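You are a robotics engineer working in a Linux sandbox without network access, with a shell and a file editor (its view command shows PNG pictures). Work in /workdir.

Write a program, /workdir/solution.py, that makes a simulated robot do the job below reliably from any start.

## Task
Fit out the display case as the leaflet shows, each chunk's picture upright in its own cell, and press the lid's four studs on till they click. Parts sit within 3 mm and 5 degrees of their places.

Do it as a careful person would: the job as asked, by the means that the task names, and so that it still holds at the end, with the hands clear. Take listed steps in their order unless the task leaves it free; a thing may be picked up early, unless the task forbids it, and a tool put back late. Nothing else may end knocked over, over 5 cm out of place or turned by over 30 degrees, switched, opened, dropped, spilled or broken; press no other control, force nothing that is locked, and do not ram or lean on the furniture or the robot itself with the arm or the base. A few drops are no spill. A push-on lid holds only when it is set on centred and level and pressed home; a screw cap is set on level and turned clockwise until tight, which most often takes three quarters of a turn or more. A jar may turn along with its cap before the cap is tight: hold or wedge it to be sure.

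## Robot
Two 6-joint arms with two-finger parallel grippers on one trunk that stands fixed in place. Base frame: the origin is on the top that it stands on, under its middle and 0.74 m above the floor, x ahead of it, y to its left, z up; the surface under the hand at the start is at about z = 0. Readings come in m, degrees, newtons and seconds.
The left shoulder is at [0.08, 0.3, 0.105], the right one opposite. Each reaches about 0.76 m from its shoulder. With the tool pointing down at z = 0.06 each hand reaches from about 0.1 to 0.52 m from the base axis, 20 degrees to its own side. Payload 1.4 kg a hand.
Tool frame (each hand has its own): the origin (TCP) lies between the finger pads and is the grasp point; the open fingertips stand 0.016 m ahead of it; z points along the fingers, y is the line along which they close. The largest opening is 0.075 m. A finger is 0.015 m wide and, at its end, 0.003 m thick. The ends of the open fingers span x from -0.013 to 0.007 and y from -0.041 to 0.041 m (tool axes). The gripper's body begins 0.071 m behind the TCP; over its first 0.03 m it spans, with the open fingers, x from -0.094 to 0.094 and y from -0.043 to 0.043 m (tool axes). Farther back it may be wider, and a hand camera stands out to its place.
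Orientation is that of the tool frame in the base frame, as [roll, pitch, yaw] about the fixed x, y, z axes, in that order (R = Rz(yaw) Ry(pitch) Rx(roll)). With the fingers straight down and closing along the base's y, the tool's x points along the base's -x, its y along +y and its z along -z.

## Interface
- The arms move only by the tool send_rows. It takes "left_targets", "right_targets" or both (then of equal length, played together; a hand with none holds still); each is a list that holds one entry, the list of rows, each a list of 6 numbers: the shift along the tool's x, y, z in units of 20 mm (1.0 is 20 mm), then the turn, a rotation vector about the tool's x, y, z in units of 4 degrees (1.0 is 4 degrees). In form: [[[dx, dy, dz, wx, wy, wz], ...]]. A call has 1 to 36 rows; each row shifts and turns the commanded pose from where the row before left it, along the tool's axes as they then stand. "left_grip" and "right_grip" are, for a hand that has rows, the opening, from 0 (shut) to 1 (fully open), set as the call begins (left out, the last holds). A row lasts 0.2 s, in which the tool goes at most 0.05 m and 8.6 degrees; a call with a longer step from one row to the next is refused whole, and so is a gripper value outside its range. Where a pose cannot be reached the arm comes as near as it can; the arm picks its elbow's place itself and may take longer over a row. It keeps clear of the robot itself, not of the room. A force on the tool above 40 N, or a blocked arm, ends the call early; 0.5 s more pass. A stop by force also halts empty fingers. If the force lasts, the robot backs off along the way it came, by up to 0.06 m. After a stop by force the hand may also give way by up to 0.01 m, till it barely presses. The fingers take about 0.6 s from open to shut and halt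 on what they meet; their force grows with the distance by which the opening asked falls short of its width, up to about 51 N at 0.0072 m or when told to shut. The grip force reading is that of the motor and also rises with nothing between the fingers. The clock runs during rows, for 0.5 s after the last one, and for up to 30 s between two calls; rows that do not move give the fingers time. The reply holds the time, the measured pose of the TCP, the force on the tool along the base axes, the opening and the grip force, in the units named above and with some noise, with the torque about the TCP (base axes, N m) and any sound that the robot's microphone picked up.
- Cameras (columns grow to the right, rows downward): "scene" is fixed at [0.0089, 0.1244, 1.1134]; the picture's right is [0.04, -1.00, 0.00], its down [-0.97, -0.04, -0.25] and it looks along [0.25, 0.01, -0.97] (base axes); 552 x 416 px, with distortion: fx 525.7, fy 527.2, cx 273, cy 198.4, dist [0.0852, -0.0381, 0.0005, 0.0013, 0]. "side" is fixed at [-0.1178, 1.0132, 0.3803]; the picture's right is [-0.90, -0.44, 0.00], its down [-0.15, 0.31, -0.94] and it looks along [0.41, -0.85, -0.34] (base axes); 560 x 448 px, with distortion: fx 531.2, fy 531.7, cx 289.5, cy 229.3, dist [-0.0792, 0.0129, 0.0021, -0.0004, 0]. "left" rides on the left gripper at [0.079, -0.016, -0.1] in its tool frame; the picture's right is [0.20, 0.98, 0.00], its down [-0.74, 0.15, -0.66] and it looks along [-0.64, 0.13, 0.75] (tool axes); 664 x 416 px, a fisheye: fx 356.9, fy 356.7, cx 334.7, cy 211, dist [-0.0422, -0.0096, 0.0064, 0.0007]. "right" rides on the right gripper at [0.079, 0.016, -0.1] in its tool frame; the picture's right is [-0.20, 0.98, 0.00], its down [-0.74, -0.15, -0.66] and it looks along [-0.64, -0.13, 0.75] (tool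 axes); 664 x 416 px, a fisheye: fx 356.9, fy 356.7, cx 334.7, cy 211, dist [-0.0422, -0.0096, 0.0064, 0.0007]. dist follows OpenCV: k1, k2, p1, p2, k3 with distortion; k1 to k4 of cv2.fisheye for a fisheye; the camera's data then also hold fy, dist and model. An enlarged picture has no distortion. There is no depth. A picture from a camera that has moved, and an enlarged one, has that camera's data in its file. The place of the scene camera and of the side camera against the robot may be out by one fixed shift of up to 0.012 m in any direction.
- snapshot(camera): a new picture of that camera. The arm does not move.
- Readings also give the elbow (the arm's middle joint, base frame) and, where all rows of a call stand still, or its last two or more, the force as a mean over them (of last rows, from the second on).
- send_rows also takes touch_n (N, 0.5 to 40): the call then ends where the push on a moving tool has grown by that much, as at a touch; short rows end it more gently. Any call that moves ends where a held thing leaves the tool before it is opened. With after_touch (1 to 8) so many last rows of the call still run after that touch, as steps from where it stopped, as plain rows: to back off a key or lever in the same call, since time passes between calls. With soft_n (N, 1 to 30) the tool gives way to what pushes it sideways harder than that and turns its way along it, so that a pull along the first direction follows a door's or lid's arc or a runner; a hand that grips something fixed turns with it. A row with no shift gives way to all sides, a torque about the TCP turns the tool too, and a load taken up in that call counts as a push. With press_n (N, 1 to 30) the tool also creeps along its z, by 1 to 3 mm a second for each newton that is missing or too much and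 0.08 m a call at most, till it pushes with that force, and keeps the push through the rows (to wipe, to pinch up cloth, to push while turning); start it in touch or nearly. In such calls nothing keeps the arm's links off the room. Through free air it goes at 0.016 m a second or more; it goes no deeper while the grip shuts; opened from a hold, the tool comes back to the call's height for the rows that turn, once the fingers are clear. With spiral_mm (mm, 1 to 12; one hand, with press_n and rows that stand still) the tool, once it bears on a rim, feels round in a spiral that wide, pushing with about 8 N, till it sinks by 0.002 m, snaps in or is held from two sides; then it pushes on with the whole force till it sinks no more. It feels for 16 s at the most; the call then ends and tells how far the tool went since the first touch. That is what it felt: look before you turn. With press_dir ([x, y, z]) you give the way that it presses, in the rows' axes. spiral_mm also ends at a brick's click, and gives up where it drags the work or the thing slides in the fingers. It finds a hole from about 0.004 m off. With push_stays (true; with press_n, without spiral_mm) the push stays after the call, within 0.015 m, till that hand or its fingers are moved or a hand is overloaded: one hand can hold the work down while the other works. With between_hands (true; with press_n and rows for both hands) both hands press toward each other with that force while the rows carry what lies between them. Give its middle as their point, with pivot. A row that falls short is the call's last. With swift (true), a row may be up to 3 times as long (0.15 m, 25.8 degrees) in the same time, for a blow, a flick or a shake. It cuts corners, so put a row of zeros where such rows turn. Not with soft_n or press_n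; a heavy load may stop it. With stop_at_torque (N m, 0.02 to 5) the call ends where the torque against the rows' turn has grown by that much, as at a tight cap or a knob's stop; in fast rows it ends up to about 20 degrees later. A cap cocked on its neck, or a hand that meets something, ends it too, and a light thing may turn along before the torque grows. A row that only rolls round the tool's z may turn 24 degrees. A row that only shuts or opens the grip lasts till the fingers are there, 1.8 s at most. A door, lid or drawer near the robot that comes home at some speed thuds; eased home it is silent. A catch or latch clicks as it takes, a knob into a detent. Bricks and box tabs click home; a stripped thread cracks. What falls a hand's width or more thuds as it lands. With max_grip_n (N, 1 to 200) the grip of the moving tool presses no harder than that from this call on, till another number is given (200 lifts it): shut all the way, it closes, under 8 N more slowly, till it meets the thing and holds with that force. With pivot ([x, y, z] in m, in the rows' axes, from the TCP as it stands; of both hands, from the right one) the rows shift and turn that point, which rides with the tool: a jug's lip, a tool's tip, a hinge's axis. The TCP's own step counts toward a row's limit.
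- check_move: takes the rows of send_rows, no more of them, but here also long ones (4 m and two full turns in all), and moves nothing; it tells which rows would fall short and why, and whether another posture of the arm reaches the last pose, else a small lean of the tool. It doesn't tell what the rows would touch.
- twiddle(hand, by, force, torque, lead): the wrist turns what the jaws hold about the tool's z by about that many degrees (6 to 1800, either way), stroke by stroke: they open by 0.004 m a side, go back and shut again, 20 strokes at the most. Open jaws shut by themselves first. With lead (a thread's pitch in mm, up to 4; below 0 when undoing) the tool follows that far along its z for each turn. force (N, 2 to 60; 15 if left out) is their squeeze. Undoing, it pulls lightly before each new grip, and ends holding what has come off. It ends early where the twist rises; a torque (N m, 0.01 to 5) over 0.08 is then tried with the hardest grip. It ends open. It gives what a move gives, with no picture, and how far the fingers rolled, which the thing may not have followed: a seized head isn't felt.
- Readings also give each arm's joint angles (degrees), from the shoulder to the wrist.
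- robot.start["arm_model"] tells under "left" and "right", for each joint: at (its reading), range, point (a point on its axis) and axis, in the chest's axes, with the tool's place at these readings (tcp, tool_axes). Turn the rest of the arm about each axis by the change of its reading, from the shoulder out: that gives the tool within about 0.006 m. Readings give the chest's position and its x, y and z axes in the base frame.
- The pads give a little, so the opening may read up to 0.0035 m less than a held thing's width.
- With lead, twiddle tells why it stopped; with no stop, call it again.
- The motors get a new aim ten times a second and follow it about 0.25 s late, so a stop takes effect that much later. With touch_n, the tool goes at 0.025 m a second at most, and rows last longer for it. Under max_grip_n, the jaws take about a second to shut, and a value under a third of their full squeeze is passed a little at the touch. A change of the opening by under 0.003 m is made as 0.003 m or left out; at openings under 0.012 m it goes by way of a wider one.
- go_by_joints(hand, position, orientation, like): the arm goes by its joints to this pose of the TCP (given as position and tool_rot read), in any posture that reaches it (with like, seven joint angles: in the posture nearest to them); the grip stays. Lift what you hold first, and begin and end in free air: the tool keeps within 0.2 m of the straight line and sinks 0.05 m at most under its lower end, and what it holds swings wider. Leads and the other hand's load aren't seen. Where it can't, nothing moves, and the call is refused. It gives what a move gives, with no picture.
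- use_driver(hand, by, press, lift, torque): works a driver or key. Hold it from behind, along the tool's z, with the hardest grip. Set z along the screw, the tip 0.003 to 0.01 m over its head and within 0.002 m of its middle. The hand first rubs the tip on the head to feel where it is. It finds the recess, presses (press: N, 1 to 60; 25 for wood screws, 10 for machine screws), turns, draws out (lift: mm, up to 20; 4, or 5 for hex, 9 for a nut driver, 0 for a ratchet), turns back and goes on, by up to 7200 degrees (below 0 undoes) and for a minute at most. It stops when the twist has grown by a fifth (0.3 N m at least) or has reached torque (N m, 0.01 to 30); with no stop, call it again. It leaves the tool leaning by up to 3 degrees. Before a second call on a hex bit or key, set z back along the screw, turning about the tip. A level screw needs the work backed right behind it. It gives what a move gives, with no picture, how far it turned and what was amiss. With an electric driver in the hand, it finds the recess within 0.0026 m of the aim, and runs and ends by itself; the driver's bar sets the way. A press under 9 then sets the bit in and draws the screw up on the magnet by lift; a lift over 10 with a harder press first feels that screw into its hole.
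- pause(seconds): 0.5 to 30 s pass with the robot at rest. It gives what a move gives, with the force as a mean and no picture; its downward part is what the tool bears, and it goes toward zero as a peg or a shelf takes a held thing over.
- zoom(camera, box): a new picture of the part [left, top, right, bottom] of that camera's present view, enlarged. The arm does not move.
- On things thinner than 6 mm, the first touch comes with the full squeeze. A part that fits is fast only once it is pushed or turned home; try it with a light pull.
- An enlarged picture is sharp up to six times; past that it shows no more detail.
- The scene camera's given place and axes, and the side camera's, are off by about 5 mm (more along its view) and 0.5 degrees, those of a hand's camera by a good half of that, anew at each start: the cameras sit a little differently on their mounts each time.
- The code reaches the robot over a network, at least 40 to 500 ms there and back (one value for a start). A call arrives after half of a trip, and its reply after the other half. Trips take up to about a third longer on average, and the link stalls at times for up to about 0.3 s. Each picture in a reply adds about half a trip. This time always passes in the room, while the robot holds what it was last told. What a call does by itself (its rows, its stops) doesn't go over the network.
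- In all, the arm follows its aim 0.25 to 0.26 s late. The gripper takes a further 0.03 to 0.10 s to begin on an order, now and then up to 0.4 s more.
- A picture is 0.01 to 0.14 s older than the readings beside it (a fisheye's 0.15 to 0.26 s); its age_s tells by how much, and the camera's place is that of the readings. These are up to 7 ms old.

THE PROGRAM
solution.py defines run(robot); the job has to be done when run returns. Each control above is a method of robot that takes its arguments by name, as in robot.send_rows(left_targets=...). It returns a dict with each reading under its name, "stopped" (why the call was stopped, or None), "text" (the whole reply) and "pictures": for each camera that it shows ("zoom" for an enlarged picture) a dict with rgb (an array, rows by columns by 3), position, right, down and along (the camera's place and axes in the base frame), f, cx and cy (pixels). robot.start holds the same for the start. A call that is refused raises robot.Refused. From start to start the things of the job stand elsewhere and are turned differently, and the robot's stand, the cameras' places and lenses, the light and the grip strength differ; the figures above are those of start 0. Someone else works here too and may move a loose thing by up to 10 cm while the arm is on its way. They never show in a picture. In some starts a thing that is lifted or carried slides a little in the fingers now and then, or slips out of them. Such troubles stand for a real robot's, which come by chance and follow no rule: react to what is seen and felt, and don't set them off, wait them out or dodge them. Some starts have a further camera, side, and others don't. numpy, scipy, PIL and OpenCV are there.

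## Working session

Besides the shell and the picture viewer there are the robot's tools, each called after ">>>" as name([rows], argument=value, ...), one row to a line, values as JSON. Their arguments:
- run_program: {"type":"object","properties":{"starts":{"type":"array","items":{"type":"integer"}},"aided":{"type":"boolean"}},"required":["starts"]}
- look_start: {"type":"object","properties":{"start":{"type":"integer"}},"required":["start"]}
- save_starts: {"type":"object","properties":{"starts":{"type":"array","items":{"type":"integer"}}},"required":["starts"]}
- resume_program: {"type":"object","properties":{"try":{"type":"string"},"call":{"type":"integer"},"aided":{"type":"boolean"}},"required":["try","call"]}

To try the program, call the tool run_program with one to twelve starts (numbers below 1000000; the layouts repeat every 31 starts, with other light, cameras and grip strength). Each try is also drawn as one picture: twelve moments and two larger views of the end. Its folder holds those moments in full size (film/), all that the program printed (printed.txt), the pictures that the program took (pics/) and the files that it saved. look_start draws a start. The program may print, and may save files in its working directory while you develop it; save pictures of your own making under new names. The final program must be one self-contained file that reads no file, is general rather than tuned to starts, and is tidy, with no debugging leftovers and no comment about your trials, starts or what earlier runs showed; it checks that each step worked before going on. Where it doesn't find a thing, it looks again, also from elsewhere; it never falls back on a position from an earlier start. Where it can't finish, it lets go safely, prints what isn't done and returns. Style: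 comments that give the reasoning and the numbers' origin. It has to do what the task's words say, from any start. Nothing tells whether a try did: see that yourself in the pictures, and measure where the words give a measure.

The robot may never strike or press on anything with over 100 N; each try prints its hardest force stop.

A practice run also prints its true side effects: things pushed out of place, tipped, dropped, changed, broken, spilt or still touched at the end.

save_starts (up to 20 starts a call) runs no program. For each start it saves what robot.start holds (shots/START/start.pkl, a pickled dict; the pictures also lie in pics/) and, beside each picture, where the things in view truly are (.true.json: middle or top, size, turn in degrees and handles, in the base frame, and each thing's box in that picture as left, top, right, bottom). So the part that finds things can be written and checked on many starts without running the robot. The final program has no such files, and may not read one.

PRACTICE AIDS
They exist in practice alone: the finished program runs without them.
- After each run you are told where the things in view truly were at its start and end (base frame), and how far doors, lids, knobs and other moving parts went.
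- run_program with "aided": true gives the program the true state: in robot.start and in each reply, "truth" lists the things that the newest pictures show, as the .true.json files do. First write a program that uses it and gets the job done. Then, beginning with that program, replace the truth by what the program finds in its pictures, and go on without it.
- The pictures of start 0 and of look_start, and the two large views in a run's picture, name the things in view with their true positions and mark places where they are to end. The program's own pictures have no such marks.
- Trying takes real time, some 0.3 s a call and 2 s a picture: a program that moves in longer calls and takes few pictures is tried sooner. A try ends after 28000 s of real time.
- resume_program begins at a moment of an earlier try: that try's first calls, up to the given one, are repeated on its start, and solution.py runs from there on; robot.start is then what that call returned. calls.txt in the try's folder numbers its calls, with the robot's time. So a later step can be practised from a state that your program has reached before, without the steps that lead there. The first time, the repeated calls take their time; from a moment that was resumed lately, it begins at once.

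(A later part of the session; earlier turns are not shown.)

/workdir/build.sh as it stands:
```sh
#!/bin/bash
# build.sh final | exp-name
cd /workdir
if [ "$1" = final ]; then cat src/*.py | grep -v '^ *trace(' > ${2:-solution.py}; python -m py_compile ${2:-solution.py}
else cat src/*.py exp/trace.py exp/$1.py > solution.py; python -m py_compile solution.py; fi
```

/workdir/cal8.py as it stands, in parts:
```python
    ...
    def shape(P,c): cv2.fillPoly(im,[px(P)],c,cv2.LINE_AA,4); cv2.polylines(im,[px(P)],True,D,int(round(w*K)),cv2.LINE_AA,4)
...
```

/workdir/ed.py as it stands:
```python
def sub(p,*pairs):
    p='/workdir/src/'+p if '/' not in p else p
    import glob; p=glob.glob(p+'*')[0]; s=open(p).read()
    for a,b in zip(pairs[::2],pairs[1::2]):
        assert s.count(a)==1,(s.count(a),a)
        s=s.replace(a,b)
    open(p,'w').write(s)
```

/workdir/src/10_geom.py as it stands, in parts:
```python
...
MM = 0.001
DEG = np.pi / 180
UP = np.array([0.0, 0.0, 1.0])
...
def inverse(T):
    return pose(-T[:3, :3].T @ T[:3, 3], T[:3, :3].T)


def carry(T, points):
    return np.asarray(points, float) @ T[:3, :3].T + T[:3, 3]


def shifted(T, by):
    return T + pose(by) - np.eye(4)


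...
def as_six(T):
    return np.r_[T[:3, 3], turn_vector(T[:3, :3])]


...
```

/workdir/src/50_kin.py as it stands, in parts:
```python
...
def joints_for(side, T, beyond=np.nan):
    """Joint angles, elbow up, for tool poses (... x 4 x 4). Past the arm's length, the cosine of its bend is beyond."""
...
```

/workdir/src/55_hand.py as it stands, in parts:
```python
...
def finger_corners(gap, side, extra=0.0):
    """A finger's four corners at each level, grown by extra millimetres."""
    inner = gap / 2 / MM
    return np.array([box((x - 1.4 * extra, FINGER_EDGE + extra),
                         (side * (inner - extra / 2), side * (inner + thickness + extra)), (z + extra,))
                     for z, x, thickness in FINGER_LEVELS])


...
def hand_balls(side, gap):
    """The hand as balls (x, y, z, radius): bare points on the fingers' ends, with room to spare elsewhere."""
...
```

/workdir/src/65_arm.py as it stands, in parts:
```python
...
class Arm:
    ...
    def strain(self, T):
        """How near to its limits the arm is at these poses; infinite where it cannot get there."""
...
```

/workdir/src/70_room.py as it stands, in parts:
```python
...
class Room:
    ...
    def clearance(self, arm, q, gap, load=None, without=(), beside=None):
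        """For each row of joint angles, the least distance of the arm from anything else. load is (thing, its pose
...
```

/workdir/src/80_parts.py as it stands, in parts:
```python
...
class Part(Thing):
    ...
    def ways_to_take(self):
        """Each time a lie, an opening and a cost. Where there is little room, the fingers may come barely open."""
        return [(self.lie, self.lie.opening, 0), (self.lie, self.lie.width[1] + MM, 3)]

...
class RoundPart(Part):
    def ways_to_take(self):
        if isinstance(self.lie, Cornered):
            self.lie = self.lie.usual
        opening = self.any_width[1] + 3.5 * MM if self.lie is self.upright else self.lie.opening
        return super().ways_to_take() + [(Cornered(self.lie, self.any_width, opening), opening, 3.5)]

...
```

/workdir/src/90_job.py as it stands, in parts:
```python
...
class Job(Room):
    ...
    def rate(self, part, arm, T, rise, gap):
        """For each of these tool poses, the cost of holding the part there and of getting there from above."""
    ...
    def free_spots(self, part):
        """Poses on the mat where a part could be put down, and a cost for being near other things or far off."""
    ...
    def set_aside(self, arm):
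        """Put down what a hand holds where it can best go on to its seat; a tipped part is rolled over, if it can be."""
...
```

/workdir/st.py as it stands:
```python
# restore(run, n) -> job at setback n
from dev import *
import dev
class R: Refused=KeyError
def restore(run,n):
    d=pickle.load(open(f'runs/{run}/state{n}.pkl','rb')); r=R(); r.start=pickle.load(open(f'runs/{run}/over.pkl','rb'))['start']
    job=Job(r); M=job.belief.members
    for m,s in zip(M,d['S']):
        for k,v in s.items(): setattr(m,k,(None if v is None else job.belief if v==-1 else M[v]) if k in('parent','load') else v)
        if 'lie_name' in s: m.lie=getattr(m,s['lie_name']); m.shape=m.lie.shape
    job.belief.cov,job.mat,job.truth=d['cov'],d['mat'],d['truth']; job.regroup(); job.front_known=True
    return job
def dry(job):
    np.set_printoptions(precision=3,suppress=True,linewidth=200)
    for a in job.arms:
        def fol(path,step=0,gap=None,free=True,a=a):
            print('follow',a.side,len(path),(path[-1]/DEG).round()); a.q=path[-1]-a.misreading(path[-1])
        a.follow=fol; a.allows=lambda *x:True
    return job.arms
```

```bash
cd /workdir && grep -v 'fit#' runs/079_start2/log.txt | sed -n 51,200p | cut -c1-170 | grep -v refused | head -70; cat src/65_arm.py; cat src/50_kin.py
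```

```text
 120  30 plan green chunk at [ 0.13 -0.35  0.  ] taking 4.35 direct 4.35 right tilt 25 None
 121  30 plan green chunk at [ 0.13 -0.35  0.  ] taking 4.40 direct 4.40 right tilt 27 None
 122  30 plan green chunk at [ 0.13 -0.35  0.  ] taking 4.62 direct 4.62 right tilt 29 None
 122  30 SETBACK#1 no grip on the green chunk served @ fetch
 123  30 plan green chunk at [ 0.13 -0.35  0.  ] taking 4.65 direct 4.65 right tilt 27 None
 124  30 plan green chunk at [ 0.13 -0.35  0.  ] taking 4.75 direct 4.75 right tilt 23 None
 125  30 plan green chunk at [ 0.13 -0.35  0.  ] taking 4.78 direct 4.78 right tilt 25 None
 127  30 plan green chunk at [ 0.13 -0.35  0.  ] taking 5.22 direct 5.22 right tilt 35 None
 130  31   send r 20 {'right_grip': 0.61} [ 129.5 -376.    73. ] F [0.14, -0.16, 0.04] gap 0.0461 
 132  33   send r 5 {} [ 128.3 -365.4   52.8] F [-0.4, 0.06, 0.29] gap 0.0461 
 133  35   send r 6 {} [ 123.6 -355.9   35.5] F [1.1, -1.13, 4.17] gap 0.0461 
 133  35 at grasp [-0.43 -0.02  0.12 -0.19  0.04 -0.03]
 134  36   send r 4 {} [ 123.3 -355.7   35.3] F [6.12, -5.02, 12.73] gap 0.0457 
 135  37   send r 5 {'max_grip_n': 6, 'right_grip': 0.0} [ 120.8 -354.7   34.5] F [2.23, -2.05, 5.84] gap 0.0382 
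 137  38   send r 5 {'max_grip_n': 200, 'right_grip': 0.0} [ 118.3 -350.9   39.9] F [2.27, -1.15, 7.24] gap 0.0338 
 138  39   send r 5 {'right_grip': 0.0} [ 118.2 -350.8   40. ] F [1.37, -0.35, 6.72] gap 0.0338 
 140  40   send r 7 {} [ 132.6 -364.3   67. ] F [-0.03, 0.09, -0.42] gap 0.0335 
 160  40 SETBACK#2 there is no spot to put the green chunk on @ fetch set_aside
 173  41   send r 7 {} [ 132.8 -364.9   84.3] F [0.6, 0.3, -1.3] gap 0.0331  right hand out of reach, approached as far as the arm can: row 3 (row 3: joint 4 at its end (
 193  41 SETBACK#3 there is no spot to put the green chunk on @ set_aside
 205  42   send r 7 {} [ 132.8 -364.9   84.3] F [0.5, -0.3, -0.7] gap 0.0331  right hand out of reach, approached as far as the arm can: row 1 (row 1: joint 4 at its end 
 222  42 SETBACK#4 there is no spot to put the green chunk on @ fetch set_aside
 235  43   send r 7 {} [ 132.8 -364.9   84.3] F [0.3, 0.0, -0.7] gap 0.0331  right hand out of reach, approached as far as the arm can: row 1 (row 1: joint 4 at its end (
 252  43 SETBACK#5 there is no spot to put the green chunk on @ set_aside
 264  44   send r 7 {} [ 132.8 -364.9   84.3] F [0.8, -0.5, -1.7] gap 0.0331  right hand out of reach, approached as far as the arm can: row 1 (row 1: joint 4 at its end 
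 280  44 SETBACK#6 there is no spot to put the green chunk on @ fetch set_aside
 291  45   send r 7 {} [ 132.9 -365.    85.5] F [0.5, -0.3, -0.4] gap 0.0331  right hand out of reach, approached as far as the arm can: row 1 (row 1: joint 4 at its end 
 307  45 SETBACK#7 there is no spot to put the green chunk on @ set_aside
 319  46   send r 7 {} [ 132.9 -365.    85.5] F [0.5, 0.7, -0.7] gap 0.0331  right hand out of reach, approached as far as the arm can: row 1 (row 1: joint 4 at its end (
 334  46 SETBACK#8 there is no spot to put the green chunk on @ fetch set_aside
 345  47   send r 7 {} [ 132.6 -365.    85.8] F [1.3, 0.5, -0.7] gap 0.0331  right hand out of reach, approached as far as the arm can: row 1 (row 1: joint 4 at its end (
 362  47 SETBACK#9 there is no spot to put the green chunk on @ set_aside
 375  48   send r 7 {} [ 132.6 -365.    85.8] F [1.7, -0.5, -0.5] gap 0.0331  right hand out of reach, approached as far as the arm can: row 1 (row 1: joint 4 at its end 
 395  48 SETBACK#10 there is no spot to put the green chunk on @ fetch set_aside
 411  49   send r 7 {} [ 132.4 -364.6   86.1] F [-0.2, -0.5, 0.3] gap 0.0331  right hand out of reach, approached as far as the arm can: row 1 (row 1: joint 4 at its end 
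 431  49 SETBACK#11 there is no spot to put the green chunk on @ set_aside
 446  50   send r 7 {} [ 132.4 -364.6   86. ] F [-0.3, 0.9, -0.1] gap 0.0331  right hand out of reach, approached as far as the arm can: row 1 (row 1: joint 4 at its end 
 464  50 SETBACK#12 there is no spot to put the green chunk on @ fetch set_aside
 478  51   send r 7 {} [ 132.  -364.4   86.5] F [1.4, -1.0, -0.1] gap 0.0331  right hand out of reach, approached as far as the arm can: row 1 (row 1: joint 4 at its end 
 495  51 SETBACK#13 there is no spot to put the green chunk on @ set_aside
 507  52   send r 7 {} [ 132.2 -364.4   86.5] F [-1.0, 1.5, -0.4] gap 0.0331  right hand out of reach, approached as far as the arm can: row 1 (row 1: joint 4 at its end 
 526  52 SETBACK#14 there is no spot to put the green chunk on @ fetch set_aside
 540  53   send r 7 {} [ 132.2 -364.4   86.5] F [0.1, -0.2, -0.6] gap 0.0331  right hand out of reach, approached as far as the arm can: row 1 (row 1: joint 4 at its end 
 559  53 SETBACK#15 there is no spot to put the green chunk on @ set_aside
 572  54   send r 7 {} [ 132.3 -364.    87.1] F [0.7, -0.4, -1.4] gap 0.0331  right hand out of reach, approached as far as the arm can: row 1 (row 1: joint 4 at its end 
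 589  54 SETBACK#16 there is no spot to put the green chunk on @ fetch set_aside
 589  54 Traceback (most recent call last):
  File "solution.py", line 3001, in run
    arm=job.persist(job.fetch,p); log('GOT',p.name); job.set_aside(arm)
  File "solution.py", line 2878, in persist
    raise Setback(reason)
<run_path>.Setback: there is no spot to put the green chunk on

# ---------------------------------------------------------------- moving an arm

CARRY_HEIGHT = 0.105        # of the tool: a held part then passes 2 cm or more over the case and its lid


class Setback(Exception):
    """A step did not go as planned."""


def over(T, rise):
    """Where the tool waits before it goes to T: straight up by rise, then back along its own axis.
    Close by an arm's foot, its wrist cannot bend far enough for the full height."""
    cramped = np.min([np.linalg.norm(T[..., :2, 3] - base[:2], axis=-1) for base in BASES.values()], 0) < 0.11
    back = np.maximum(np.where(cramped, 0.065, CARRY_HEIGHT) - T[..., 2, 3] - rise, 0.015)
    result = T.copy()
    result[..., :3, 3] += rise * UP - back[..., None] * T[..., :3, 2]
    return result


class Arm:
    """Takes true poses and sends the commands that lead there. The true joint angles are the read
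    ones plus a fixed offset, a sag in step with the joint's load, and the gears' play."""

    OFFSET_SD = np.array([1.2, 1.2, 1.2, 1.5, 2.0, 2.0]) * DEG
    SAG, SAG_SD = np.array([0, 0.04, 0.3, 0.6, 0.5, 0]) * DEG, np.array([0, 0.08, 0.15, 0.3, 0.4, 0]) * DEG   # per N m
    PLAY_SD = np.array([0.12, 0.05, 0.06, 0.12, 0.16, 0.13]) * DEG
    STIFFNESS = np.repeat([330, 20], 3)         # N m per radian: how hard the drives pull toward their commands
    ROW = np.repeat([0.02, 4 * DEG], 3)         # the units of send_rows

    def __init__(self, robot, side, belief):
        self.robot, self.side, self.belief = robot, side, belief
        self.error = np.array([np.zeros(6), self.SAG, np.zeros(6)])
        belief.admit(self, np.diag(np.r_[self.OFFSET_SD, self.SAG_SD, self.PLAY_SD] ** 2))
        self.camera = Frame(belief, self, MOUNTS[side], spread([1.5 * MM, 1.5 * MM, 4 * MM], 0.35 * DEG))
        self.q, self.load, self.clicks, self.shunned = None, None, 0, []
        self.take(robot.start)
        self.command = self.reading

    def take(self, reply):
        roll, pitch, yaw = np.array(reply[self.side + "_tool_rot"]) * DEG
        self.reading = pose(reply[self.side + "_position"], about(2, yaw) @ about(1, pitch) @ about(0, roll))
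        self.felt = np.r_[reply[self.side + "_contact_force"], reply[self.side + "_ft_torque"]]
        self.gap, self.bearing = reply[self.side + "_finger_gap"], self.felt[2]
        trace("reply", self, reply)
        heard = str(reply.get("heard"))
        self.clicks += heard.count("snap") + heard.count("click") - heard.count("pop")      # a stud pops as it comes off
        q = joints_for(self.side, self.reading, beyond=1.0)
        if self.q is not None:      # a joint that moves by more than its play may come to rest anywhere in it
            moved = np.abs(q - self.q)
            keep = np.exp(-0.02 - moved / (0.5 * DEG))
            self.error[2] *= keep
            drift = (0.08 * DEG) ** 2 * moved
            self.belief.loosen(self, np.diag(np.r_[drift, np.zeros(6), (1 - keep ** 2) * self.PLAY_SD ** 2]),
                               np.r_[np.ones(12), keep])
        self.q = q

    def has_lost_load(self):
        return self.load is not None and self.gap < self.load.lie.width[0] - 2 * MM

    def loosen(self, angle):
        self.belief.loosen(self, np.diag(np.r_[np.full(6, angle ** 2), np.zeros(12)]))

    def loads(self, q):
        """Gravity's torque on each joint, less that of a middling posture; the masses are rough guesses."""
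        near = q + np.vstack([np.zeros(6), 1e-5 * np.eye(6)])
        height = skeleton(self.side, near)[..., 2] @ [0.65, 1.1, 0.9, 0.4]
        height += tool_pose(self.side, near)[:, 2] @ [-0.0445, 0, -0.09, 1]
        return 9.81 * (height[0] - height[1:]) / 1e-5 - [0, 7.4, 5.6, 0, 0, 0]

    def misreading(self, q):
        return self.error[0] + self.error[1] * self.loads(q) + self.error[2]

    @property
    def joints(self):
        return self.q + self.misreading(self.q)

    @property
    def T(self):
        return tool_pose(self.side, self.joints)

    def locate(self):
        q = self.joints
        T = tool_pose(self.side, q)
        each = (levers(self.side, q) @ adjoint(pose(R=T[:3, :3]))).T
        J = np.zeros((6, len(self.belief.cov)))
        J[:, self.span] = np.c_[each, each * self.loads(self.q), each]
        return T, J

    def correct(self, change):
        self.error += change.reshape(3, 6)

    def strain(self, T):
        """How near to its limits the arm is at these poses; infinite where it cannot get there."""
        q = joints_for(self.side, T) - self.error[0]
        spare = np.minimum(q - LOWEST, HIGHEST - q).min(-1)
        slack = (UPPER_ARM + FOREARM) * (1 - np.cos((q[..., 2] - FOREARM_BEND) / 2))
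        cost = (np.maximum([1.2 - spare / (9 * DEG), 3 - spare / DEG, 2 - slack / 0.016], 0) ** 2).sum(0)
        for posture in self.shunned:
            cost = cost + 6 * np.exp(-np.abs(q + self.error[0] - posture).max(-1) / (5 * DEG))
        return np.where((spare > 0) & (slack > 3 * MM), cost, np.inf)

    def allows(self, *poses):
        """Ask if the robot would go to those of these poses that lie near its own body, from which it keeps
        further than I do. Shun any that it would not."""
        for T in poses:
            if min(length(T[:2, 3] - place[:2]) for place in [*BASES.values(), 0 * UP]) > 0.19:
                continue
            q = joints_for(self.side, T)
            row = as_six(inverse(self.command) @ self.commands_for([q])[0]) / self.ROW
            if "no clear posture" in self.robot.check_move(**{self.side + "_targets": [[row.tolist()]]})["text"]:
                trace("refused", self.side, q / DEG)
                self.shunned.append(q)
                return False
        return True

    def solids(self, q=None):
        """The arm as (shape, pose) pairs, to tell what it hides and what it stands in the way of."""
        q = self.joints if q is None else q
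        cube = block((-1, 1), (-1, 1), (-1, 1)) @ about(2, -q[0])
        lumps = [centre + cube * radius for centre, radius in zip(*limb_balls(self.side, q))]
        limbs = [[BASES[self.side] + 0.04 * cube, lumps[3]], lumps[4:8], lumps[7:]]
        return [(Shape([(np.vstack(limb), HIDING) for limb in limbs]), np.eye(4)),
                (hand_shape(round(self.gap, 3)), tool_pose(self.side, q))]

    def send(self, commands, gap=None, **options):
        """Run through these commanded poses, one row each. Tells why the robot stopped early, if it did."""
        if gap is not None:
            options[self.side + "_grip"] = float(np.clip(gap / WIDEST, 0, 1))
        for first in range(0, len(commands), 36):
            poses = [self.command, *commands[first:first + 36]]
            rows = [(as_six(inverse(A) @ B) / self.ROW).tolist() for A, B in zip(poses, poses[1:])]
            reply = self.robot.send_rows(**{self.side + "_targets": [rows]}, **options)
            self.take(reply)
            self.command = poses[-1]
            trace("send", self.side, len(rows), options, reply)
            if reply["stopped"] or "press_n" in options:
                self.command = self.reading
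                return reply["stopped"]
        return None

    def commands_for(self, path):
        return tool_pose(self.side, np.array([q - self.misreading(q) for q in path]))

    def commands_near(self, poses):
        """Commands for true poses close by, which keep the strain that the joints are under now."""
        here, *commands = self.commands_for(joints_for(self.side, np.array([self.T, *poses]), beyond=1.0))
        return [advanced(T, apart(here, self.command)) for T in commands]

    def commands_along(self, path, step, rest=2):
        """Rows along a fine path of true joint angles, easing in and out, with some still rows at the end."""
        poses = self.commands_for(path)
        lag = apart(poses[0], self.command)
        changes = np.array([apart(A, B) for A, B in zip(poses, poses[1:])])
        effort = np.maximum(np.linalg.norm(changes[:, :3], axis=1) / step, np.linalg.norm(changes[:, 3:], axis=1) / (7 * DEG))
        effort = np.r_[0, np.cumsum(effort + 1e-9)]
        count = int(effort[-1] + 2.0)
        pace = np.minimum(np.minimum(np.arange(count) + 1, count - np.arange(count)), 2.5)
        commands = []
        for done in np.cumsum(pace) / pace.sum():
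            at = np.interp(done * effort[-1], effort, np.arange(len(poses)))
            k = min(int(at), len(changes) - 1)
            commands.append(advanced(poses[k], (at - k) * changes[k] + (1 - done) * lag))
        return commands + commands[-1:] * rest

    def straight(self, *goals):
        """Joint angles along straight lines of the tool through these poses."""
        corners = [self.T, *goals]
        poses = [advanced(A, share * apart(A, B)) for A, B in zip(corners, goals) for share in np.linspace(0, 1, 6)]
        if np.isnan(joints_for(self.side, goals[-1])).any():
            raise Setback("out of reach")
        return joints_for(self.side, np.array(poses), beyond=1.0)

    def follow(self, path, step=0.04, gap=None, free=True):
        """Go along a path that should meet nothing; free: it ends touching nothing, too."""
        stopped = self.send(self.commands_along(path, step), gap)
        short = length(apart(self.reading, self.command)[:3])
        if free or short > 0.02:
            self.command = self.reading         # from here on, steps count from where the arm came to rest
        if stopped or short > 0.02:
            self.shunned.append(path[-1])
            raise Setback(f"the {self.side} arm was held up")

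    def move(self, *goals, step=0.015, gap=None, free=True):
        self.follow(self.straight(*goals), step, gap, free)

    def withdraw(self, rise):
        """Go straight up and then back along the tool; near the arm's limits, a little inward or outward too."""
        inward = unit((BASES[self.side] - self.T[:3, 3]) * [1, 1, 0])
        aside = np.array([0, 0.015, -0.015, 0.03, -0.03, 0.05])
        goals = np.array([shifted(over(self.T, rise), far * inward) for far in aside])
        self.move(shifted(self.T, rise * UP), goals[np.argmin(self.strain(goals) + 300 * np.abs(aside))], step=0.012)

    def settle(self, goal, gap=None):
        """Go to a nearby pose exactly. Friction leaves a joint up to a third of a degree off its
        command; a shiver that dies away brings it to the middle of that band."""
        commands = self.commands_along(self.straight(goal), 0.015, rest=0)
        q = joints_for(self.side, commands[-1])
        swing = np.linspace(0.6, 0.1, 10) * (-1) ** np.arange(10) * DEG
        shiver = tool_pose(self.side, q + np.outer(swing, [1, 0.7, -1, 1, 1, 1]))
        if self.send(commands + list(shiver) + commands[-1:] * 2, gap):
            raise Setback(f"the {self.side} arm was held up")
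        self.command = self.reading

    def lean_on(self, point, force):
        """Make the push on this point that hard and straight down, by winding each joint up by just the torque it lacks.
        The joints differ so much in stiffness that a command straight down would also push sideways."""
        wanted = force * np.r_[UP, np.cross(point - self.T[:3, 3], UP)]
        lacking = levers(self.side, self.joints) @ wanted - levers(self.side, self.q) @ self.felt
        shares = [0.15, 0.4, 0.7, 0.9, 1, 1, 1]
        q = joints_for(self.side, self.command, beyond=1.0) - np.outer(shares, lacking / self.STIFFNESS)
        self.send(list(tool_pose(self.side, q)))

    def ease_off(self):
        """A firm push winds the soft joints up, so that the hand would spring aside as it lets go and jolt
        the light case. At a stop by touch, the robot takes that strain off them."""
        self.send(self.commands_near([shifted(self.T, -k * MM * UP) for k in range(1, 13)]), touch_n=0.5)

    def grip(self, gap):
        for _ in range(3):      # a stop by force halts the fingers where they are, as if they held something
            if not self.send([self.command] * 5, gap):
                break


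# ---------------------------------------------------------------- the arm's kinematics
# Lengths and ranges are those of robot.start["arm_model"]. My six joints: swing about the
# upright, three pitches (shoulder, elbow, wrist), the wrist's sideways lean, and the roll.

BASES = {"left": np.array([0.06, 0.3, 0.105]), "right": np.array([0.06, -0.3, 0.105])}
SHOULDER, UPPER_ARM, FOREARM, FOREARM_BEND, WRIST_LINK = 0.02, 0.264, 0.2522, 13.76 * DEG, 0.074
WRIST_TO_TCP = np.array([0.0445, 0.0, 0.166])
LOWEST = np.array([-148, -88, 2, -88, -88, -118]) * DEG
HIGHEST = np.array([148, 118, 175, 88, 88, 118]) * DEG


def about(axis, angles):
    """Rotation matrices about x, y or z (0, 1, 2) for an array of angles."""
    R = np.zeros(np.shape(angles) + (3, 3))
    i, j = (axis + 1) % 3, (axis + 2) % 3
    R[..., axis, axis] = 1
    R[..., i, i] = R[..., j, j] = np.cos(angles)
    R[..., j, i] = np.sin(angles)
    R[..., i, j] = -R[..., j, i]
    return R


def skeleton(side, q):
    """Shoulder, elbow, forearm's end and wrist centre (... x 4 x 3) at joint angles q (... x 6)."""
    pitch = np.cumsum(q[..., 1:4], -1) - [0, FOREARM_BEND, 0]
    links = np.stack([np.sin(pitch), 0 * pitch, np.cos(pitch)], -1) * [[UPPER_ARM], [FOREARM], [WRIST_LINK]]
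    points = np.cumsum(np.concatenate([0 * links[..., :1, :] + [SHOULDER, 0, 0], links], -2), -2)
    return BASES[side] + points @ about(2, -q[..., 0])


def tool_pose(side, q):
    T = np.zeros(q.shape[:-1] + (4, 4))
    T[..., :3, :3] = about(2, q[..., 0]) @ about(1, q[..., 1:4].sum(-1)) @ about(0, q[..., 4]) @ about(2, q[..., 5])
    T[..., :3, 3] = skeleton(side, q)[..., 3, :] + T[..., :3, :3] @ WRIST_TO_TCP
    T[..., 3, 3] = 1
    return T


def levers(side, q):
    """How the tool shifts and turns in the room for each joint's turn (6 x 6)."""
    T, *near = tool_pose(side, q + np.vstack([np.zeros(6), 1e-4 * np.eye(6)]))
    return np.array([apart(T, N) for N in near]) / 1e-4


def joints_for(side, T, beyond=np.nan):
    """Joint angles, elbow up, for tool poses (... x 4 x 4). Past the arm's length, the cosine of its bend is beyond."""
    wrist = T[..., :3, 3] - T[..., :3, :3] @ WRIST_TO_TCP - BASES[side]
    swing = np.arctan2(wrist[..., 1], wrist[..., 0])
    R = about(2, -swing) @ T[..., :3, :3]
    pitch = np.arctan2(R[..., 0, 2], R[..., 2, 2]) % (2 * np.pi)
    lean = -np.arcsin(np.clip(R[..., 1, 2], -1, 1))
    roll = np.arctan2(R[..., 1, 0], R[..., 1, 1])
    out = np.hypot(wrist[..., 0], wrist[..., 1]) - SHOULDER - WRIST_LINK * np.sin(pitch)
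    up = wrist[..., 2] - WRIST_LINK * np.cos(pitch)
    cosine = (out ** 2 + up ** 2 - UPPER_ARM ** 2 - FOREARM ** 2) / (2 * UPPER_ARM * FOREARM)
    bend = np.arccos(np.where(np.abs(cosine) < 1, cosine, beyond))
    shoulder = np.arctan2(out, up) - np.arctan2(FOREARM * np.sin(bend), UPPER_ARM + FOREARM * np.cos(bend))
    elbow = bend + FOREARM_BEND
    return np.stack([swing, shoulder, elbow, pitch - shoulder - elbow, lean, roll], -1)
```

```bash
cd /workdir && export OMP_NUM_THREADS=1 PYTHONPATH=.:$PYTHONPATH && cat > q20.py <<'E'
from st import *
job=restore('079_start2',2); L,Rr=dry(job); arm=Rr; part=arm.load
print(part.name,type(part.lie).__name__, as_six(part.local)/np.r_[[MM]*3,[DEG]*3])
grip=inverse(part.local)
if not isinstance(part.lie,Cornered):
    part.lie=part.ways_to_take()[-1][0]
rest=part.lie.T
jutting = max(MM - carry(rest @ grip, finger_corners(part.lie.opening, 1)[0])[:, 2].min(), 0)
print('jut',jutting, [carry(rest @ grip, c)[:, 2].min() for s in (1,-1) for c in finger_corners(part.lie.opening, s)], np.shape(finger_corners(part.lie.opening, 1)))
spots,cr=job.free_spots(part); print(len(spots))
G=shifted(rest @ grip, (jutting + MM) * UP)
st=arm.strain(spots@G); print(np.isfinite(st).sum())
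i=np.argsort(st+cr)[:10]
print(job.rate(part,arm,spots[i]@G,0.02,part.lie.opening))
print(job.clearance(arm,joints_for(arm.side,spots[i]@G),part.lie.opening,without=[part],beside=[]))
E
python q20.py; grep -n "def finger_corners" -A16 src/55_hand.py; grep -n "def clearance" -A32 src/70_room.py
```

```text
green chunk Lie [-18.184  -3.064  21.435 128.367 106.025  55.337]
jut 0 [np.float64(0.019516779214657273), np.float64(0.02849321833605783), np.float64(0.03587788218562552), np.float64(0.02539438142955979), np.float64(0.03177994196480702), np.float64(0.0038740335766461326), np.float64(0.01123781850856101), np.float64(0.01571970481705447), np.float64(0.003301019033605919), np.float64(0.008718987055161734)] (5, 4, 3)
832
291
[inf inf inf inf inf inf inf inf inf inf]
[-0.017 -0.017 -0.001 -0.001 -0.032 -0.028 -0.01  -0.001 -0.002 -0.003]
11:def finger_corners(gap, side, extra=0.0):
12-    """A finger's four corners at each level, grown by extra millimetres."""
13-    inner = gap / 2 / MM
14-    return np.array([box((x - 1.4 * extra, FINGER_EDGE + extra),
15-                         (side * (inner - extra / 2), side * (inner + thickness + extra)), (z + extra,))
16-                     for z, x, thickness in FINGER_LEVELS])
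17-
18-
19-@functools.lru_cache(None)
20-def hand_shape(gap):
21-    pieces = [box((-95, 10), (-50, 50), (-86, -51)), box((-75, -14), (-30, 30), (-190, -86)),
22-              box((66, 104), (-34, 34), (-128, -93)), box((-14, 70), (-22, 22), (-140, -105))]
23-    for side in -1, 1:
24-        levels = finger_corners(gap, side, 1.2)
25-        pieces += [np.vstack(pair) for pair in zip(levels, levels[1:])]
26-    return Shape([(points, HIDING) for points in pieces])
27-
347:    def clearance(self, arm, q, gap, load=None, without=(), beside=None):
348-        """For each row of joint angles, the least distance of the arm from anything else. load is (thing, its pose
349-        in the hand); the things in without do not count; beside lists solids to go by instead of the other arm's."""
350-        balls = hand_balls(arm.side, gap)
351-        if load:
352-            thing, held = load
353-            points = np.vstack([thing.shape.corners[::1 + len(thing.shape.corners) // 24], thing.shape.edges[::5, :3]])
354-            balls = np.vstack([balls, np.c_[carry(held, points), np.zeros(len(points))]])
355-            without = [*without, thing]
356-        T = tool_pose(arm.side, q)
357-        hand = balls[:, :3] @ T[:, :3, :3].transpose(0, 2, 1) + T[:, None, :3, 3]
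358-        limbs, thickness = limb_balls(arm.side, q)
359-        points, radii = np.concatenate([hand, limbs[:, 3:]], 1), np.r_[balls[:, 3], thickness[3:]]
360-        # The table, and the walls that stand along the mat's far and right edges.
361-        room = np.minimum(points[..., 2], np.minimum(self.mat[1, 0] - points[..., 0], points[..., 1] - self.mat[0, 1]) - 0.01)
362-        for shape, place in [MAST] + self.solids(without) + (self.other(arm).solids() if beside is None else beside):
363-            room = np.minimum(room, shape.clearance(place, points) - shape.berth)
364-        own = np.linalg.norm(hand[:, :, None] - limbs[:, None, :5], axis=3) - thickness[:5] - balls[:, 3:]
365-        return np.minimum((room - radii).min(1), own.min((1, 2)) - 0.01)
366-
367-    def route(self, arm, goal, gap):
368-        """A clear path of joint angles: straight if that will do, else a short one by way of other postures (A* search)."""
369-        load, ends = arm.load and (arm.load, arm.load.local), np.array([arm.joints, goal])
370-        room = self.clearance(arm, ends, gap, load)
371-
372-        def clear(q):       # two centimetres of room, but near either end no more than there is at that end
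373-            needed = np.minimum(0.02, (room - 2 * MM + 0.03 * np.abs(q[:, None] - ends).max(2)).min(1))
374-            return self.clearance(arm, q, gap, load) >= needed
375-
376-        stops = way_points(arm.side, ends)
377-        stops = np.vstack([ends, stops[clear(stops)]])
378-        legs = np.linalg.norm(stops[:, None] - stops, axis=2)
379-        paths, untried = {0: ends[:0]}, np.full(legs.shape, np.inf)     # untried: the length of the path that a leg would end
```

```bash
cd /workdir && export OMP_NUM_THREADS=1 PYTHONPATH=.:$PYTHONPATH && sed -n 27,70p src/55_hand.py && python - <<'E'
from ed import sub
sub('90','''        for rest in rests + [part.lie.T] * 3:
            jutting = max(MM - carry(rest @ grip, finger_corners(part.lie.opening, 1)[0])[:, 2].min(), 0)
''','''        balls = hand_balls(arm.side, part.lie.opening)
        for rest in rests + [part.lie.T] * 3:
            jutting = max((balls[:, 3] - carry(rest @ grip, balls[:, :3])[:, 2]).max(), 0)      # of a finger, under the part
''')
E
cat >> q20.py <<'E'
job.put_down=lambda arm,rest: print('put down',rest[:3,3])
job.may_go=lambda *a:True
job.set_aside(arm)
E
./build.sh e20; python q20.py | tail -2; grep -n finger_corners src/*.py
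```

```text
def hand_balls(side, gap):
    """The hand as balls (x, y, z, radius): bare points on the fingers' ends, with room to spare elsewhere."""
    balls = [(0.085, MOUNTS[side][1, 3], -0.11, 0.019), (0.05, 0, -0.12, 0.016), (0.015, 0, -0.125, 0.016)]
    balls += [(x, y, -0.069, 0.024) for x in (-0.08, -0.043, -0.006) for y in (-0.033, 0, 0.033)]
    balls += [(-0.0445, 0, z, 0.036) for z in (-0.11, -0.14, -0.17)]
    for finger in -1, 1:
        levels = finger_corners(gap, finger)
        for k, radius, count in (0, 0.0, 7), (1, 2 * MM, 3), (2, 5 * MM, 3):
            points = np.linspace(levels[k], levels[k + 1], count)[k > 0:].reshape(-1, 3)
            balls += [(*point, radius) for point in points]
    return np.array(balls)


def limb_balls(side, q):
    """Upper arm, forearm and wrist motors as balls: centres (... x n x 3) and radii."""
    joints = skeleton(side, q)
    motor = joints[..., 3, :] + (about(2, q[..., 0]) @ about(1, q[..., 1:4].sum(-1)))[..., 0] * -0.065
    shares = np.array([(1 - far, far, 0) for far in (0.2, 0.4, 0.6, 0.8, 1)] + [(0, 1 - far, far) for far in (0.3, 0.65, 1)])
    centres = [shares @ joints[..., :3, :], motor[..., None, :], (motor + joints[..., 2, :] - joints[..., 3, :])[..., None, :]]
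    return np.concatenate(centres, -2), np.array([0.034, 0.036, 0.036, 0.04, 0.07, 0.06, 0.05, 0.045, 0.045, 0.025])


class FingerOutline:
    """The open fingers as their own camera sees them; fitting it tells how the camera sits on the hand."""

    roughness, swelling = Shape.roughness, Shape.swelling

    def __init__(self, gap):
        g = gap / 2 / MM
        strokes = [((7, g + 20.34, -42), (7, g + 10.32, -18)), ((7, g + 6.81, -7), (7, g + 3.44, 12)),
                   ((7, g + 2.2, 15.48), (7, g + 0.5, 15.48)), ((-10.32, g, 10), (-38.51, g + 1.5, -22))]
        one = np.vstack([line(np.array(a) * MM, np.array(b) * MM, pitch * MM)
                         for (a, b), pitch in zip(strokes, (1.9, 1.4, 0.4, 1.9))])
        self.edges = np.vstack([one, one * [1, -1, 1, 1, -1, 1]])
        self.steps = np.outer(np.repeat([1, -1], len(one)), [-0.05, -0.2, 0.6])

    def outline(self, picture, T, others):
        _, uv, normal = edge_pixels(picture, T, self.edges)
        keep = picture.inside(uv)
        return self.edges[keep, :3], normal[keep], self.steps[keep]


[-0.017 -0.017 -0.001 -0.001 -0.032 -0.028 -0.01  -0.001 -0.002 -0.003]
put down [ 0.22 -0.28  0.  ]
src/55_hand.py:11:def finger_corners(gap, side, extra=0.0):
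src/55_hand.py:24:        levels = finger_corners(gap, side, 1.2)
src/55_hand.py:35:        levels = finger_corners(gap, finger)
```

```bash
cd /workdir && export OMP_NUM_THREADS=1 PYTHONPATH=.:$PYTHONPATH && python - <<'E'
from ed import sub
sub('90','(jutting + MM) * UP','(jutting + 2 * MM) * UP')
E
./build.sh e20; python q20.py | tail -1; cat sm.sh lg.sh
```

```text
put down [ 0.22 -0.28  0.  ]
#!/bin/bash
# sm.sh run-prefix : setbacks etc.
for d in runs/$1*; do echo "== $(basename $d) $(grep -h ' END ' $d/log.txt | sed 's/.*END//; s/ [a-z][a-z] / /g')"; grep -h "SETBACK\|heard: [^s]\|Error\|passed its limit\|left the tool${2:+\\|$2}" $d/log.txt | sed 's/  */ /g; s/send \(.\) .*gap [0-9.]*/\1/; s/; the commanded.*//; s/(the readings.*//; s/install //; s/stopped in row.*hand)://' | cut -c1-130 | awk '{k=$0; sub(/^ *[0-9]+ [0-9]+ (SETBACK#[0-9]+)?/,"",k); if(k!=p)print; p=k}' | head -${3:-12}; done
#!/bin/bash
# lg.sh run from-pattern [n] [width]  (F=1 shows fits)
sed -n "/$2/,\$p" runs/$1/log.txt | grep -v "in hand\|^ *[~^]*$\|^    [a-z]\|${F:+XXXX}fit#" | sed 's/ sd .*//; s/  */ /g; s/_grip//; s/stopped in row \([0-9]*\) ([a-z]* hand): the force on the tool changed.*/RESET\1/' | cut -c1-${4:-150} | head -${3:-60}
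```

>>> run_program(starts=[2,64,157], aided=true)

```text
start 2: the program ran to its end; ended at 175 s after 100 calls; force stops 0; side effects: none; picture: runs/080_start2/film.png
truly, at the start (base frame, m): display case middle [0.325, -0.19, 0.024], turned 101.0 degrees; long divider middle [0.336, 0.135, 0.019], turned -72.0 degrees; short divider middle [0.245, 0.105, 0.019], turned -72.0 degrees; short divider middle [0.275, 0.115, 0.019], turned -72.0 degrees; short divider middle [0.306, 0.125, 0.019], turned -72.0 degrees; red painted chunk middle [0.277, -0.436, 0.01], turned -55.0 degrees; yellow painted chunk middle [0.095, -0.608, 0.01], turned -172.0 degrees; blue painted chunk middle [0.333, -0.546, 0.01], turned -15.0 degrees; pink painted chunk middle [0.177, -0.464, 0.01], turned 157.0 degrees; green painted chunk middle [0.125, -0.353, 0.01], turned 84.0 degrees; black painted chunk middle [0.468, -0.327, 0.01], turned 15.0 degrees; orange painted chunk middle [0.521, -0.574, 0.01], turned -161.0 degrees; purple painted chunk middle [0.436, -0.656, 0.01], turned 129.0 degrees; clear lid middle [0.529, -0.454, 0.012], turned -177.0 degrees; press stud middle [0.218, 0.009, 0.008], turned 19.0 degrees; press stud middle [0.141, -0.047, 0.008], turned -63.0 degrees
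truly, at the end (base frame, m): display case middle [0.325, -0.19, 0.024], turned 101.0 degrees; long divider middle [0.336, 0.135, 0.019], turned -72.0 degrees; short divider middle [0.245, 0.105, 0.019], turned -72.0 degrees; short divider middle [0.275, 0.115, 0.019], turned -72.0 degrees; short divider middle [0.306, 0.125, 0.019], turned -72.0 degrees; red painted chunk middle [0.277, -0.436, 0.01], turned -55.0 degrees; yellow painted chunk middle [0.095, -0.608, 0.01], turned -172.0 degrees; blue painted chunk middle [0.333, -0.546, 0.01], turned -15.0 degrees; pink painted chunk middle [0.177, -0.464, 0.01], turned 157.0 degrees; green painted chunk middle [0.141, 0.065, 0.01], turned -31.0 degrees; black painted chunk middle [0.468, -0.327, 0.01], turned 15.0 degrees; orange painted chunk middle [0.521, -0.574, 0.01], turned -161.0 degrees; purple painted chunk middle [0.436, -0.656, 0.01], turned 129.0 degrees; clear lid middle [0.529, -0.454, 0.012], turned -177.0 degrees; press stud middle [0.218, 0.008, 0.008], turned 19.0 degrees; press stud middle [0.141, -0.047, 0.008], turned -63.0 degrees

start 64: the program ran to its end; ended at 255 s after 107 calls; force stops 0; side effects: none; picture: runs/080_start64/film.png
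truly, at the start (base frame, m): display case middle [0.325, -0.19, 0.024], turned 101.0 degrees; long divider middle [0.336, 0.135, 0.019], turned -72.0 degrees; short divider middle [0.245, 0.105, 0.019], turned -72.0 degrees; short divider middle [0.275, 0.115, 0.019], turned -72.0 degrees; short divider middle [0.306, 0.125, 0.019], turned -72.0 degrees; red painted chunk middle [0.277, -0.436, 0.01], turned -55.0 degrees; yellow painted chunk middle [0.095, -0.608, 0.01], turned -172.0 degrees; blue painted chunk middle [0.333, -0.546, 0.01], turned -15.0 degrees; pink painted chunk middle [0.177, -0.464, 0.01], turned 157.0 degrees; green painted chunk middle [0.125, -0.353, 0.01], turned 84.0 degrees; black painted chunk middle [0.468, -0.327, 0.01], turned 15.0 degrees; orange painted chunk middle [0.521, -0.574, 0.01], turned -161.0 degrees; purple painted chunk middle [0.436, -0.656, 0.01], turned 129.0 degrees; clear lid middle [0.529, -0.454, 0.012], turned -177.0 degrees; press stud middle [0.218, 0.009, 0.008], turned 19.0 degrees; press stud middle [0.141, -0.047, 0.008], turned -63.0 degrees
truly, at the end (base frame, m): display case middle [0.325, -0.19, 0.024], turned 101.0 degrees; long divider middle [0.336, 0.135, 0.019], turned -72.0 degrees; short divider middle [0.245, 0.105, 0.019], turned -72.0 degrees; short divider middle [0.275, 0.115, 0.019], turned -72.0 degrees; short divider middle [0.306, 0.125, 0.019], turned -72.0 degrees; red painted chunk middle [0.277, -0.436, 0.01], turned -55.0 degrees; yellow painted chunk middle [0.095, -0.608, 0.01], turned -172.0 degrees; blue painted chunk middle [0.333, -0.546, 0.01], turned -15.0 degrees; pink painted chunk middle [0.177, -0.464, 0.01], turned 157.0 degrees; green painted chunk middle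 [0.175, -0.145, 0.01], turned -91.0 degrees; black painted chunk middle [0.468, -0.327, 0.01], turned 15.0 degrees; orange painted chunk middle [0.521, -0.574, 0.01], turned -161.0 degrees; purple painted chunk middle [0.436, -0.656, 0.01], turned 129.0 degrees; clear lid middle [0.529, -0.454, 0.012], turned -177.0 degrees; press stud middle [0.218, 0.009, 0.008], turned 19.0 degrees; press stud middle [0.141, -0.047, 0.008], turned -63.0 degrees

start 157: the program ran to its end; ended at 172 s after 83 calls; force stops 0; side effects: none; picture: runs/080_start157/film.png
truly, at the start (base frame, m): display case middle [0.325, -0.19, 0.024], turned 101.0 degrees; long divider middle [0.336, 0.135, 0.019], turned -72.0 degrees; short divider middle [0.245, 0.105, 0.019], turned -72.0 degrees; short divider middle [0.275, 0.115, 0.019], turned -72.0 degrees; short divider middle [0.306, 0.125, 0.019], turned -72.0 degrees; red painted chunk middle [0.277, -0.436, 0.01], turned -55.0 degrees; yellow painted chunk middle [0.095, -0.608, 0.01], turned -172.0 degrees; blue painted chunk middle [0.333, -0.546, 0.01], turned -15.0 degrees; pink painted chunk middle [0.177, -0.464, 0.01], turned 157.0 degrees; green painted chunk middle [0.125, -0.353, 0.01], turned 84.0 degrees; black painted chunk middle [0.468, -0.327, 0.01], turned 15.0 degrees; orange painted chunk middle [0.521, -0.574, 0.01], turned -161.0 degrees; purple painted chunk middle [0.436, -0.656, 0.01], turned 129.0 degrees; clear lid middle [0.529, -0.454, 0.012], turned -177.0 degrees; press stud middle [0.218, 0.009, 0.008], turned 19.0 degrees; press stud middle [0.141, -0.047, 0.008], turned -63.0 degrees
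truly, at the end (base frame, m): display case middle [0.288, -0.159, 0.024], turned 99.0 degrees; long divider middle [0.336, 0.135, 0.019], turned -72.0 degrees; short divider middle [0.245, 0.105, 0.019], turned -72.0 degrees; short divider middle [0.275, 0.115, 0.019], turned -72.0 degrees; short divider middle [0.306, 0.125, 0.019], turned -72.0 degrees; red painted chunk middle [0.277, -0.436, 0.01], turned -55.0 degrees; yellow painted chunk middle [0.095, -0.608, 0.01], turned -172.0 degrees; blue painted chunk middle [0.333, -0.546, 0.01], turned -15.0 degrees; pink painted chunk middle [0.177, -0.464, 0.01], turned 157.0 degrees; green painted chunk middle [0.172, -0.147, 0.01], turned -91.0 degrees; black painted chunk middle [0.468, -0.327, 0.01], turned 15.0 degrees; orange painted chunk middle [0.521, -0.574, 0.01], turned -161.0 degrees; purple painted chunk middle [0.436, -0.656, 0.01], turned 129.0 degrees; clear lid middle [0.529, -0.454, 0.012], turned -177.0 degrees; press stud middle [0.218, 0.009, 0.008], turned 19.0 degrees; press stud middle [0.141, -0.047, 0.008], turned -63.0 degrees
```

```bash
cd /workdir && ./sm.sh 080 'GOT\|DONE\|at grasp' 14; for d in runs/080*; do grep -c refused $d/log.txt; done; cp -r src src_bak80; ./build.sh e5; cat exp/e5.py
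```

```text
== 080_start157 
 94 37 at grasp [-0.32 -0.09 -0.29 0.01 0.11 0.45]
 117 48 SETBACK#1 the right arm was held up @ fetch set_aside put_down withdraw move follow
 154 62 at grasp [ 1.34 -1.61 1.13 -0.22 -0.28 -0.03]
 158 64 GOT green chunk
 171 70 DONE
== 080_start2 
 101 30 SETBACK#1 no grip on the green chunk served @ fetch
 114 35 at grasp [-0.96 -0. 0.17 0.14 0.32 -0.04]
 166 59 at grasp [ 0.24 -0.3 0.45 0.1 -0.17 -0.24]
 169 61 GOT green chunk
 181 67 DONE
== 080_start64 
 134 49 at grasp [-0.93 0.36 0.74 0.13 0.26 -0.11]
 151 57 SETBACK#1 the right arm was held up @ fetch set_aside put_down move follow
 199 77 at grasp [-1.13 -0.45 0.93 -0.05 -0.13 -0.27]
 203 79 GOT green chunk
 216 85 DONE
11
29
17
import traceback
_run=run
def verdict(robot):
    T=robot.snapshot(camera='scene').get('truth') or []
    c=[t for t in T if t['name'].startswith('disp')]
    if not c: return log('END no case in view')
    C=standing(*c[0]['centre'][:2],c[0]['yaw']*DEG); out=[]
    for k,col in enumerate(CHUNKS):
        for t in T:
            if t['name'].startswith(col):
                d=carry(inverse(C),np.array(t['centre']))[:2]-[(k%4-1.5)*CELL_PITCH,(0.5-k//4)*ROW_PITCH]
                out.append('%s %.1f/%d'%(col[:2],length(d)/MM,(t['yaw']-c[0]['yaw']+180)%360-180))
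    log('END',*out)
def run(robot):
    try: _run(robot); verdict(robot); log('DONE')
    except Exception: log(traceback.format_exc())
```

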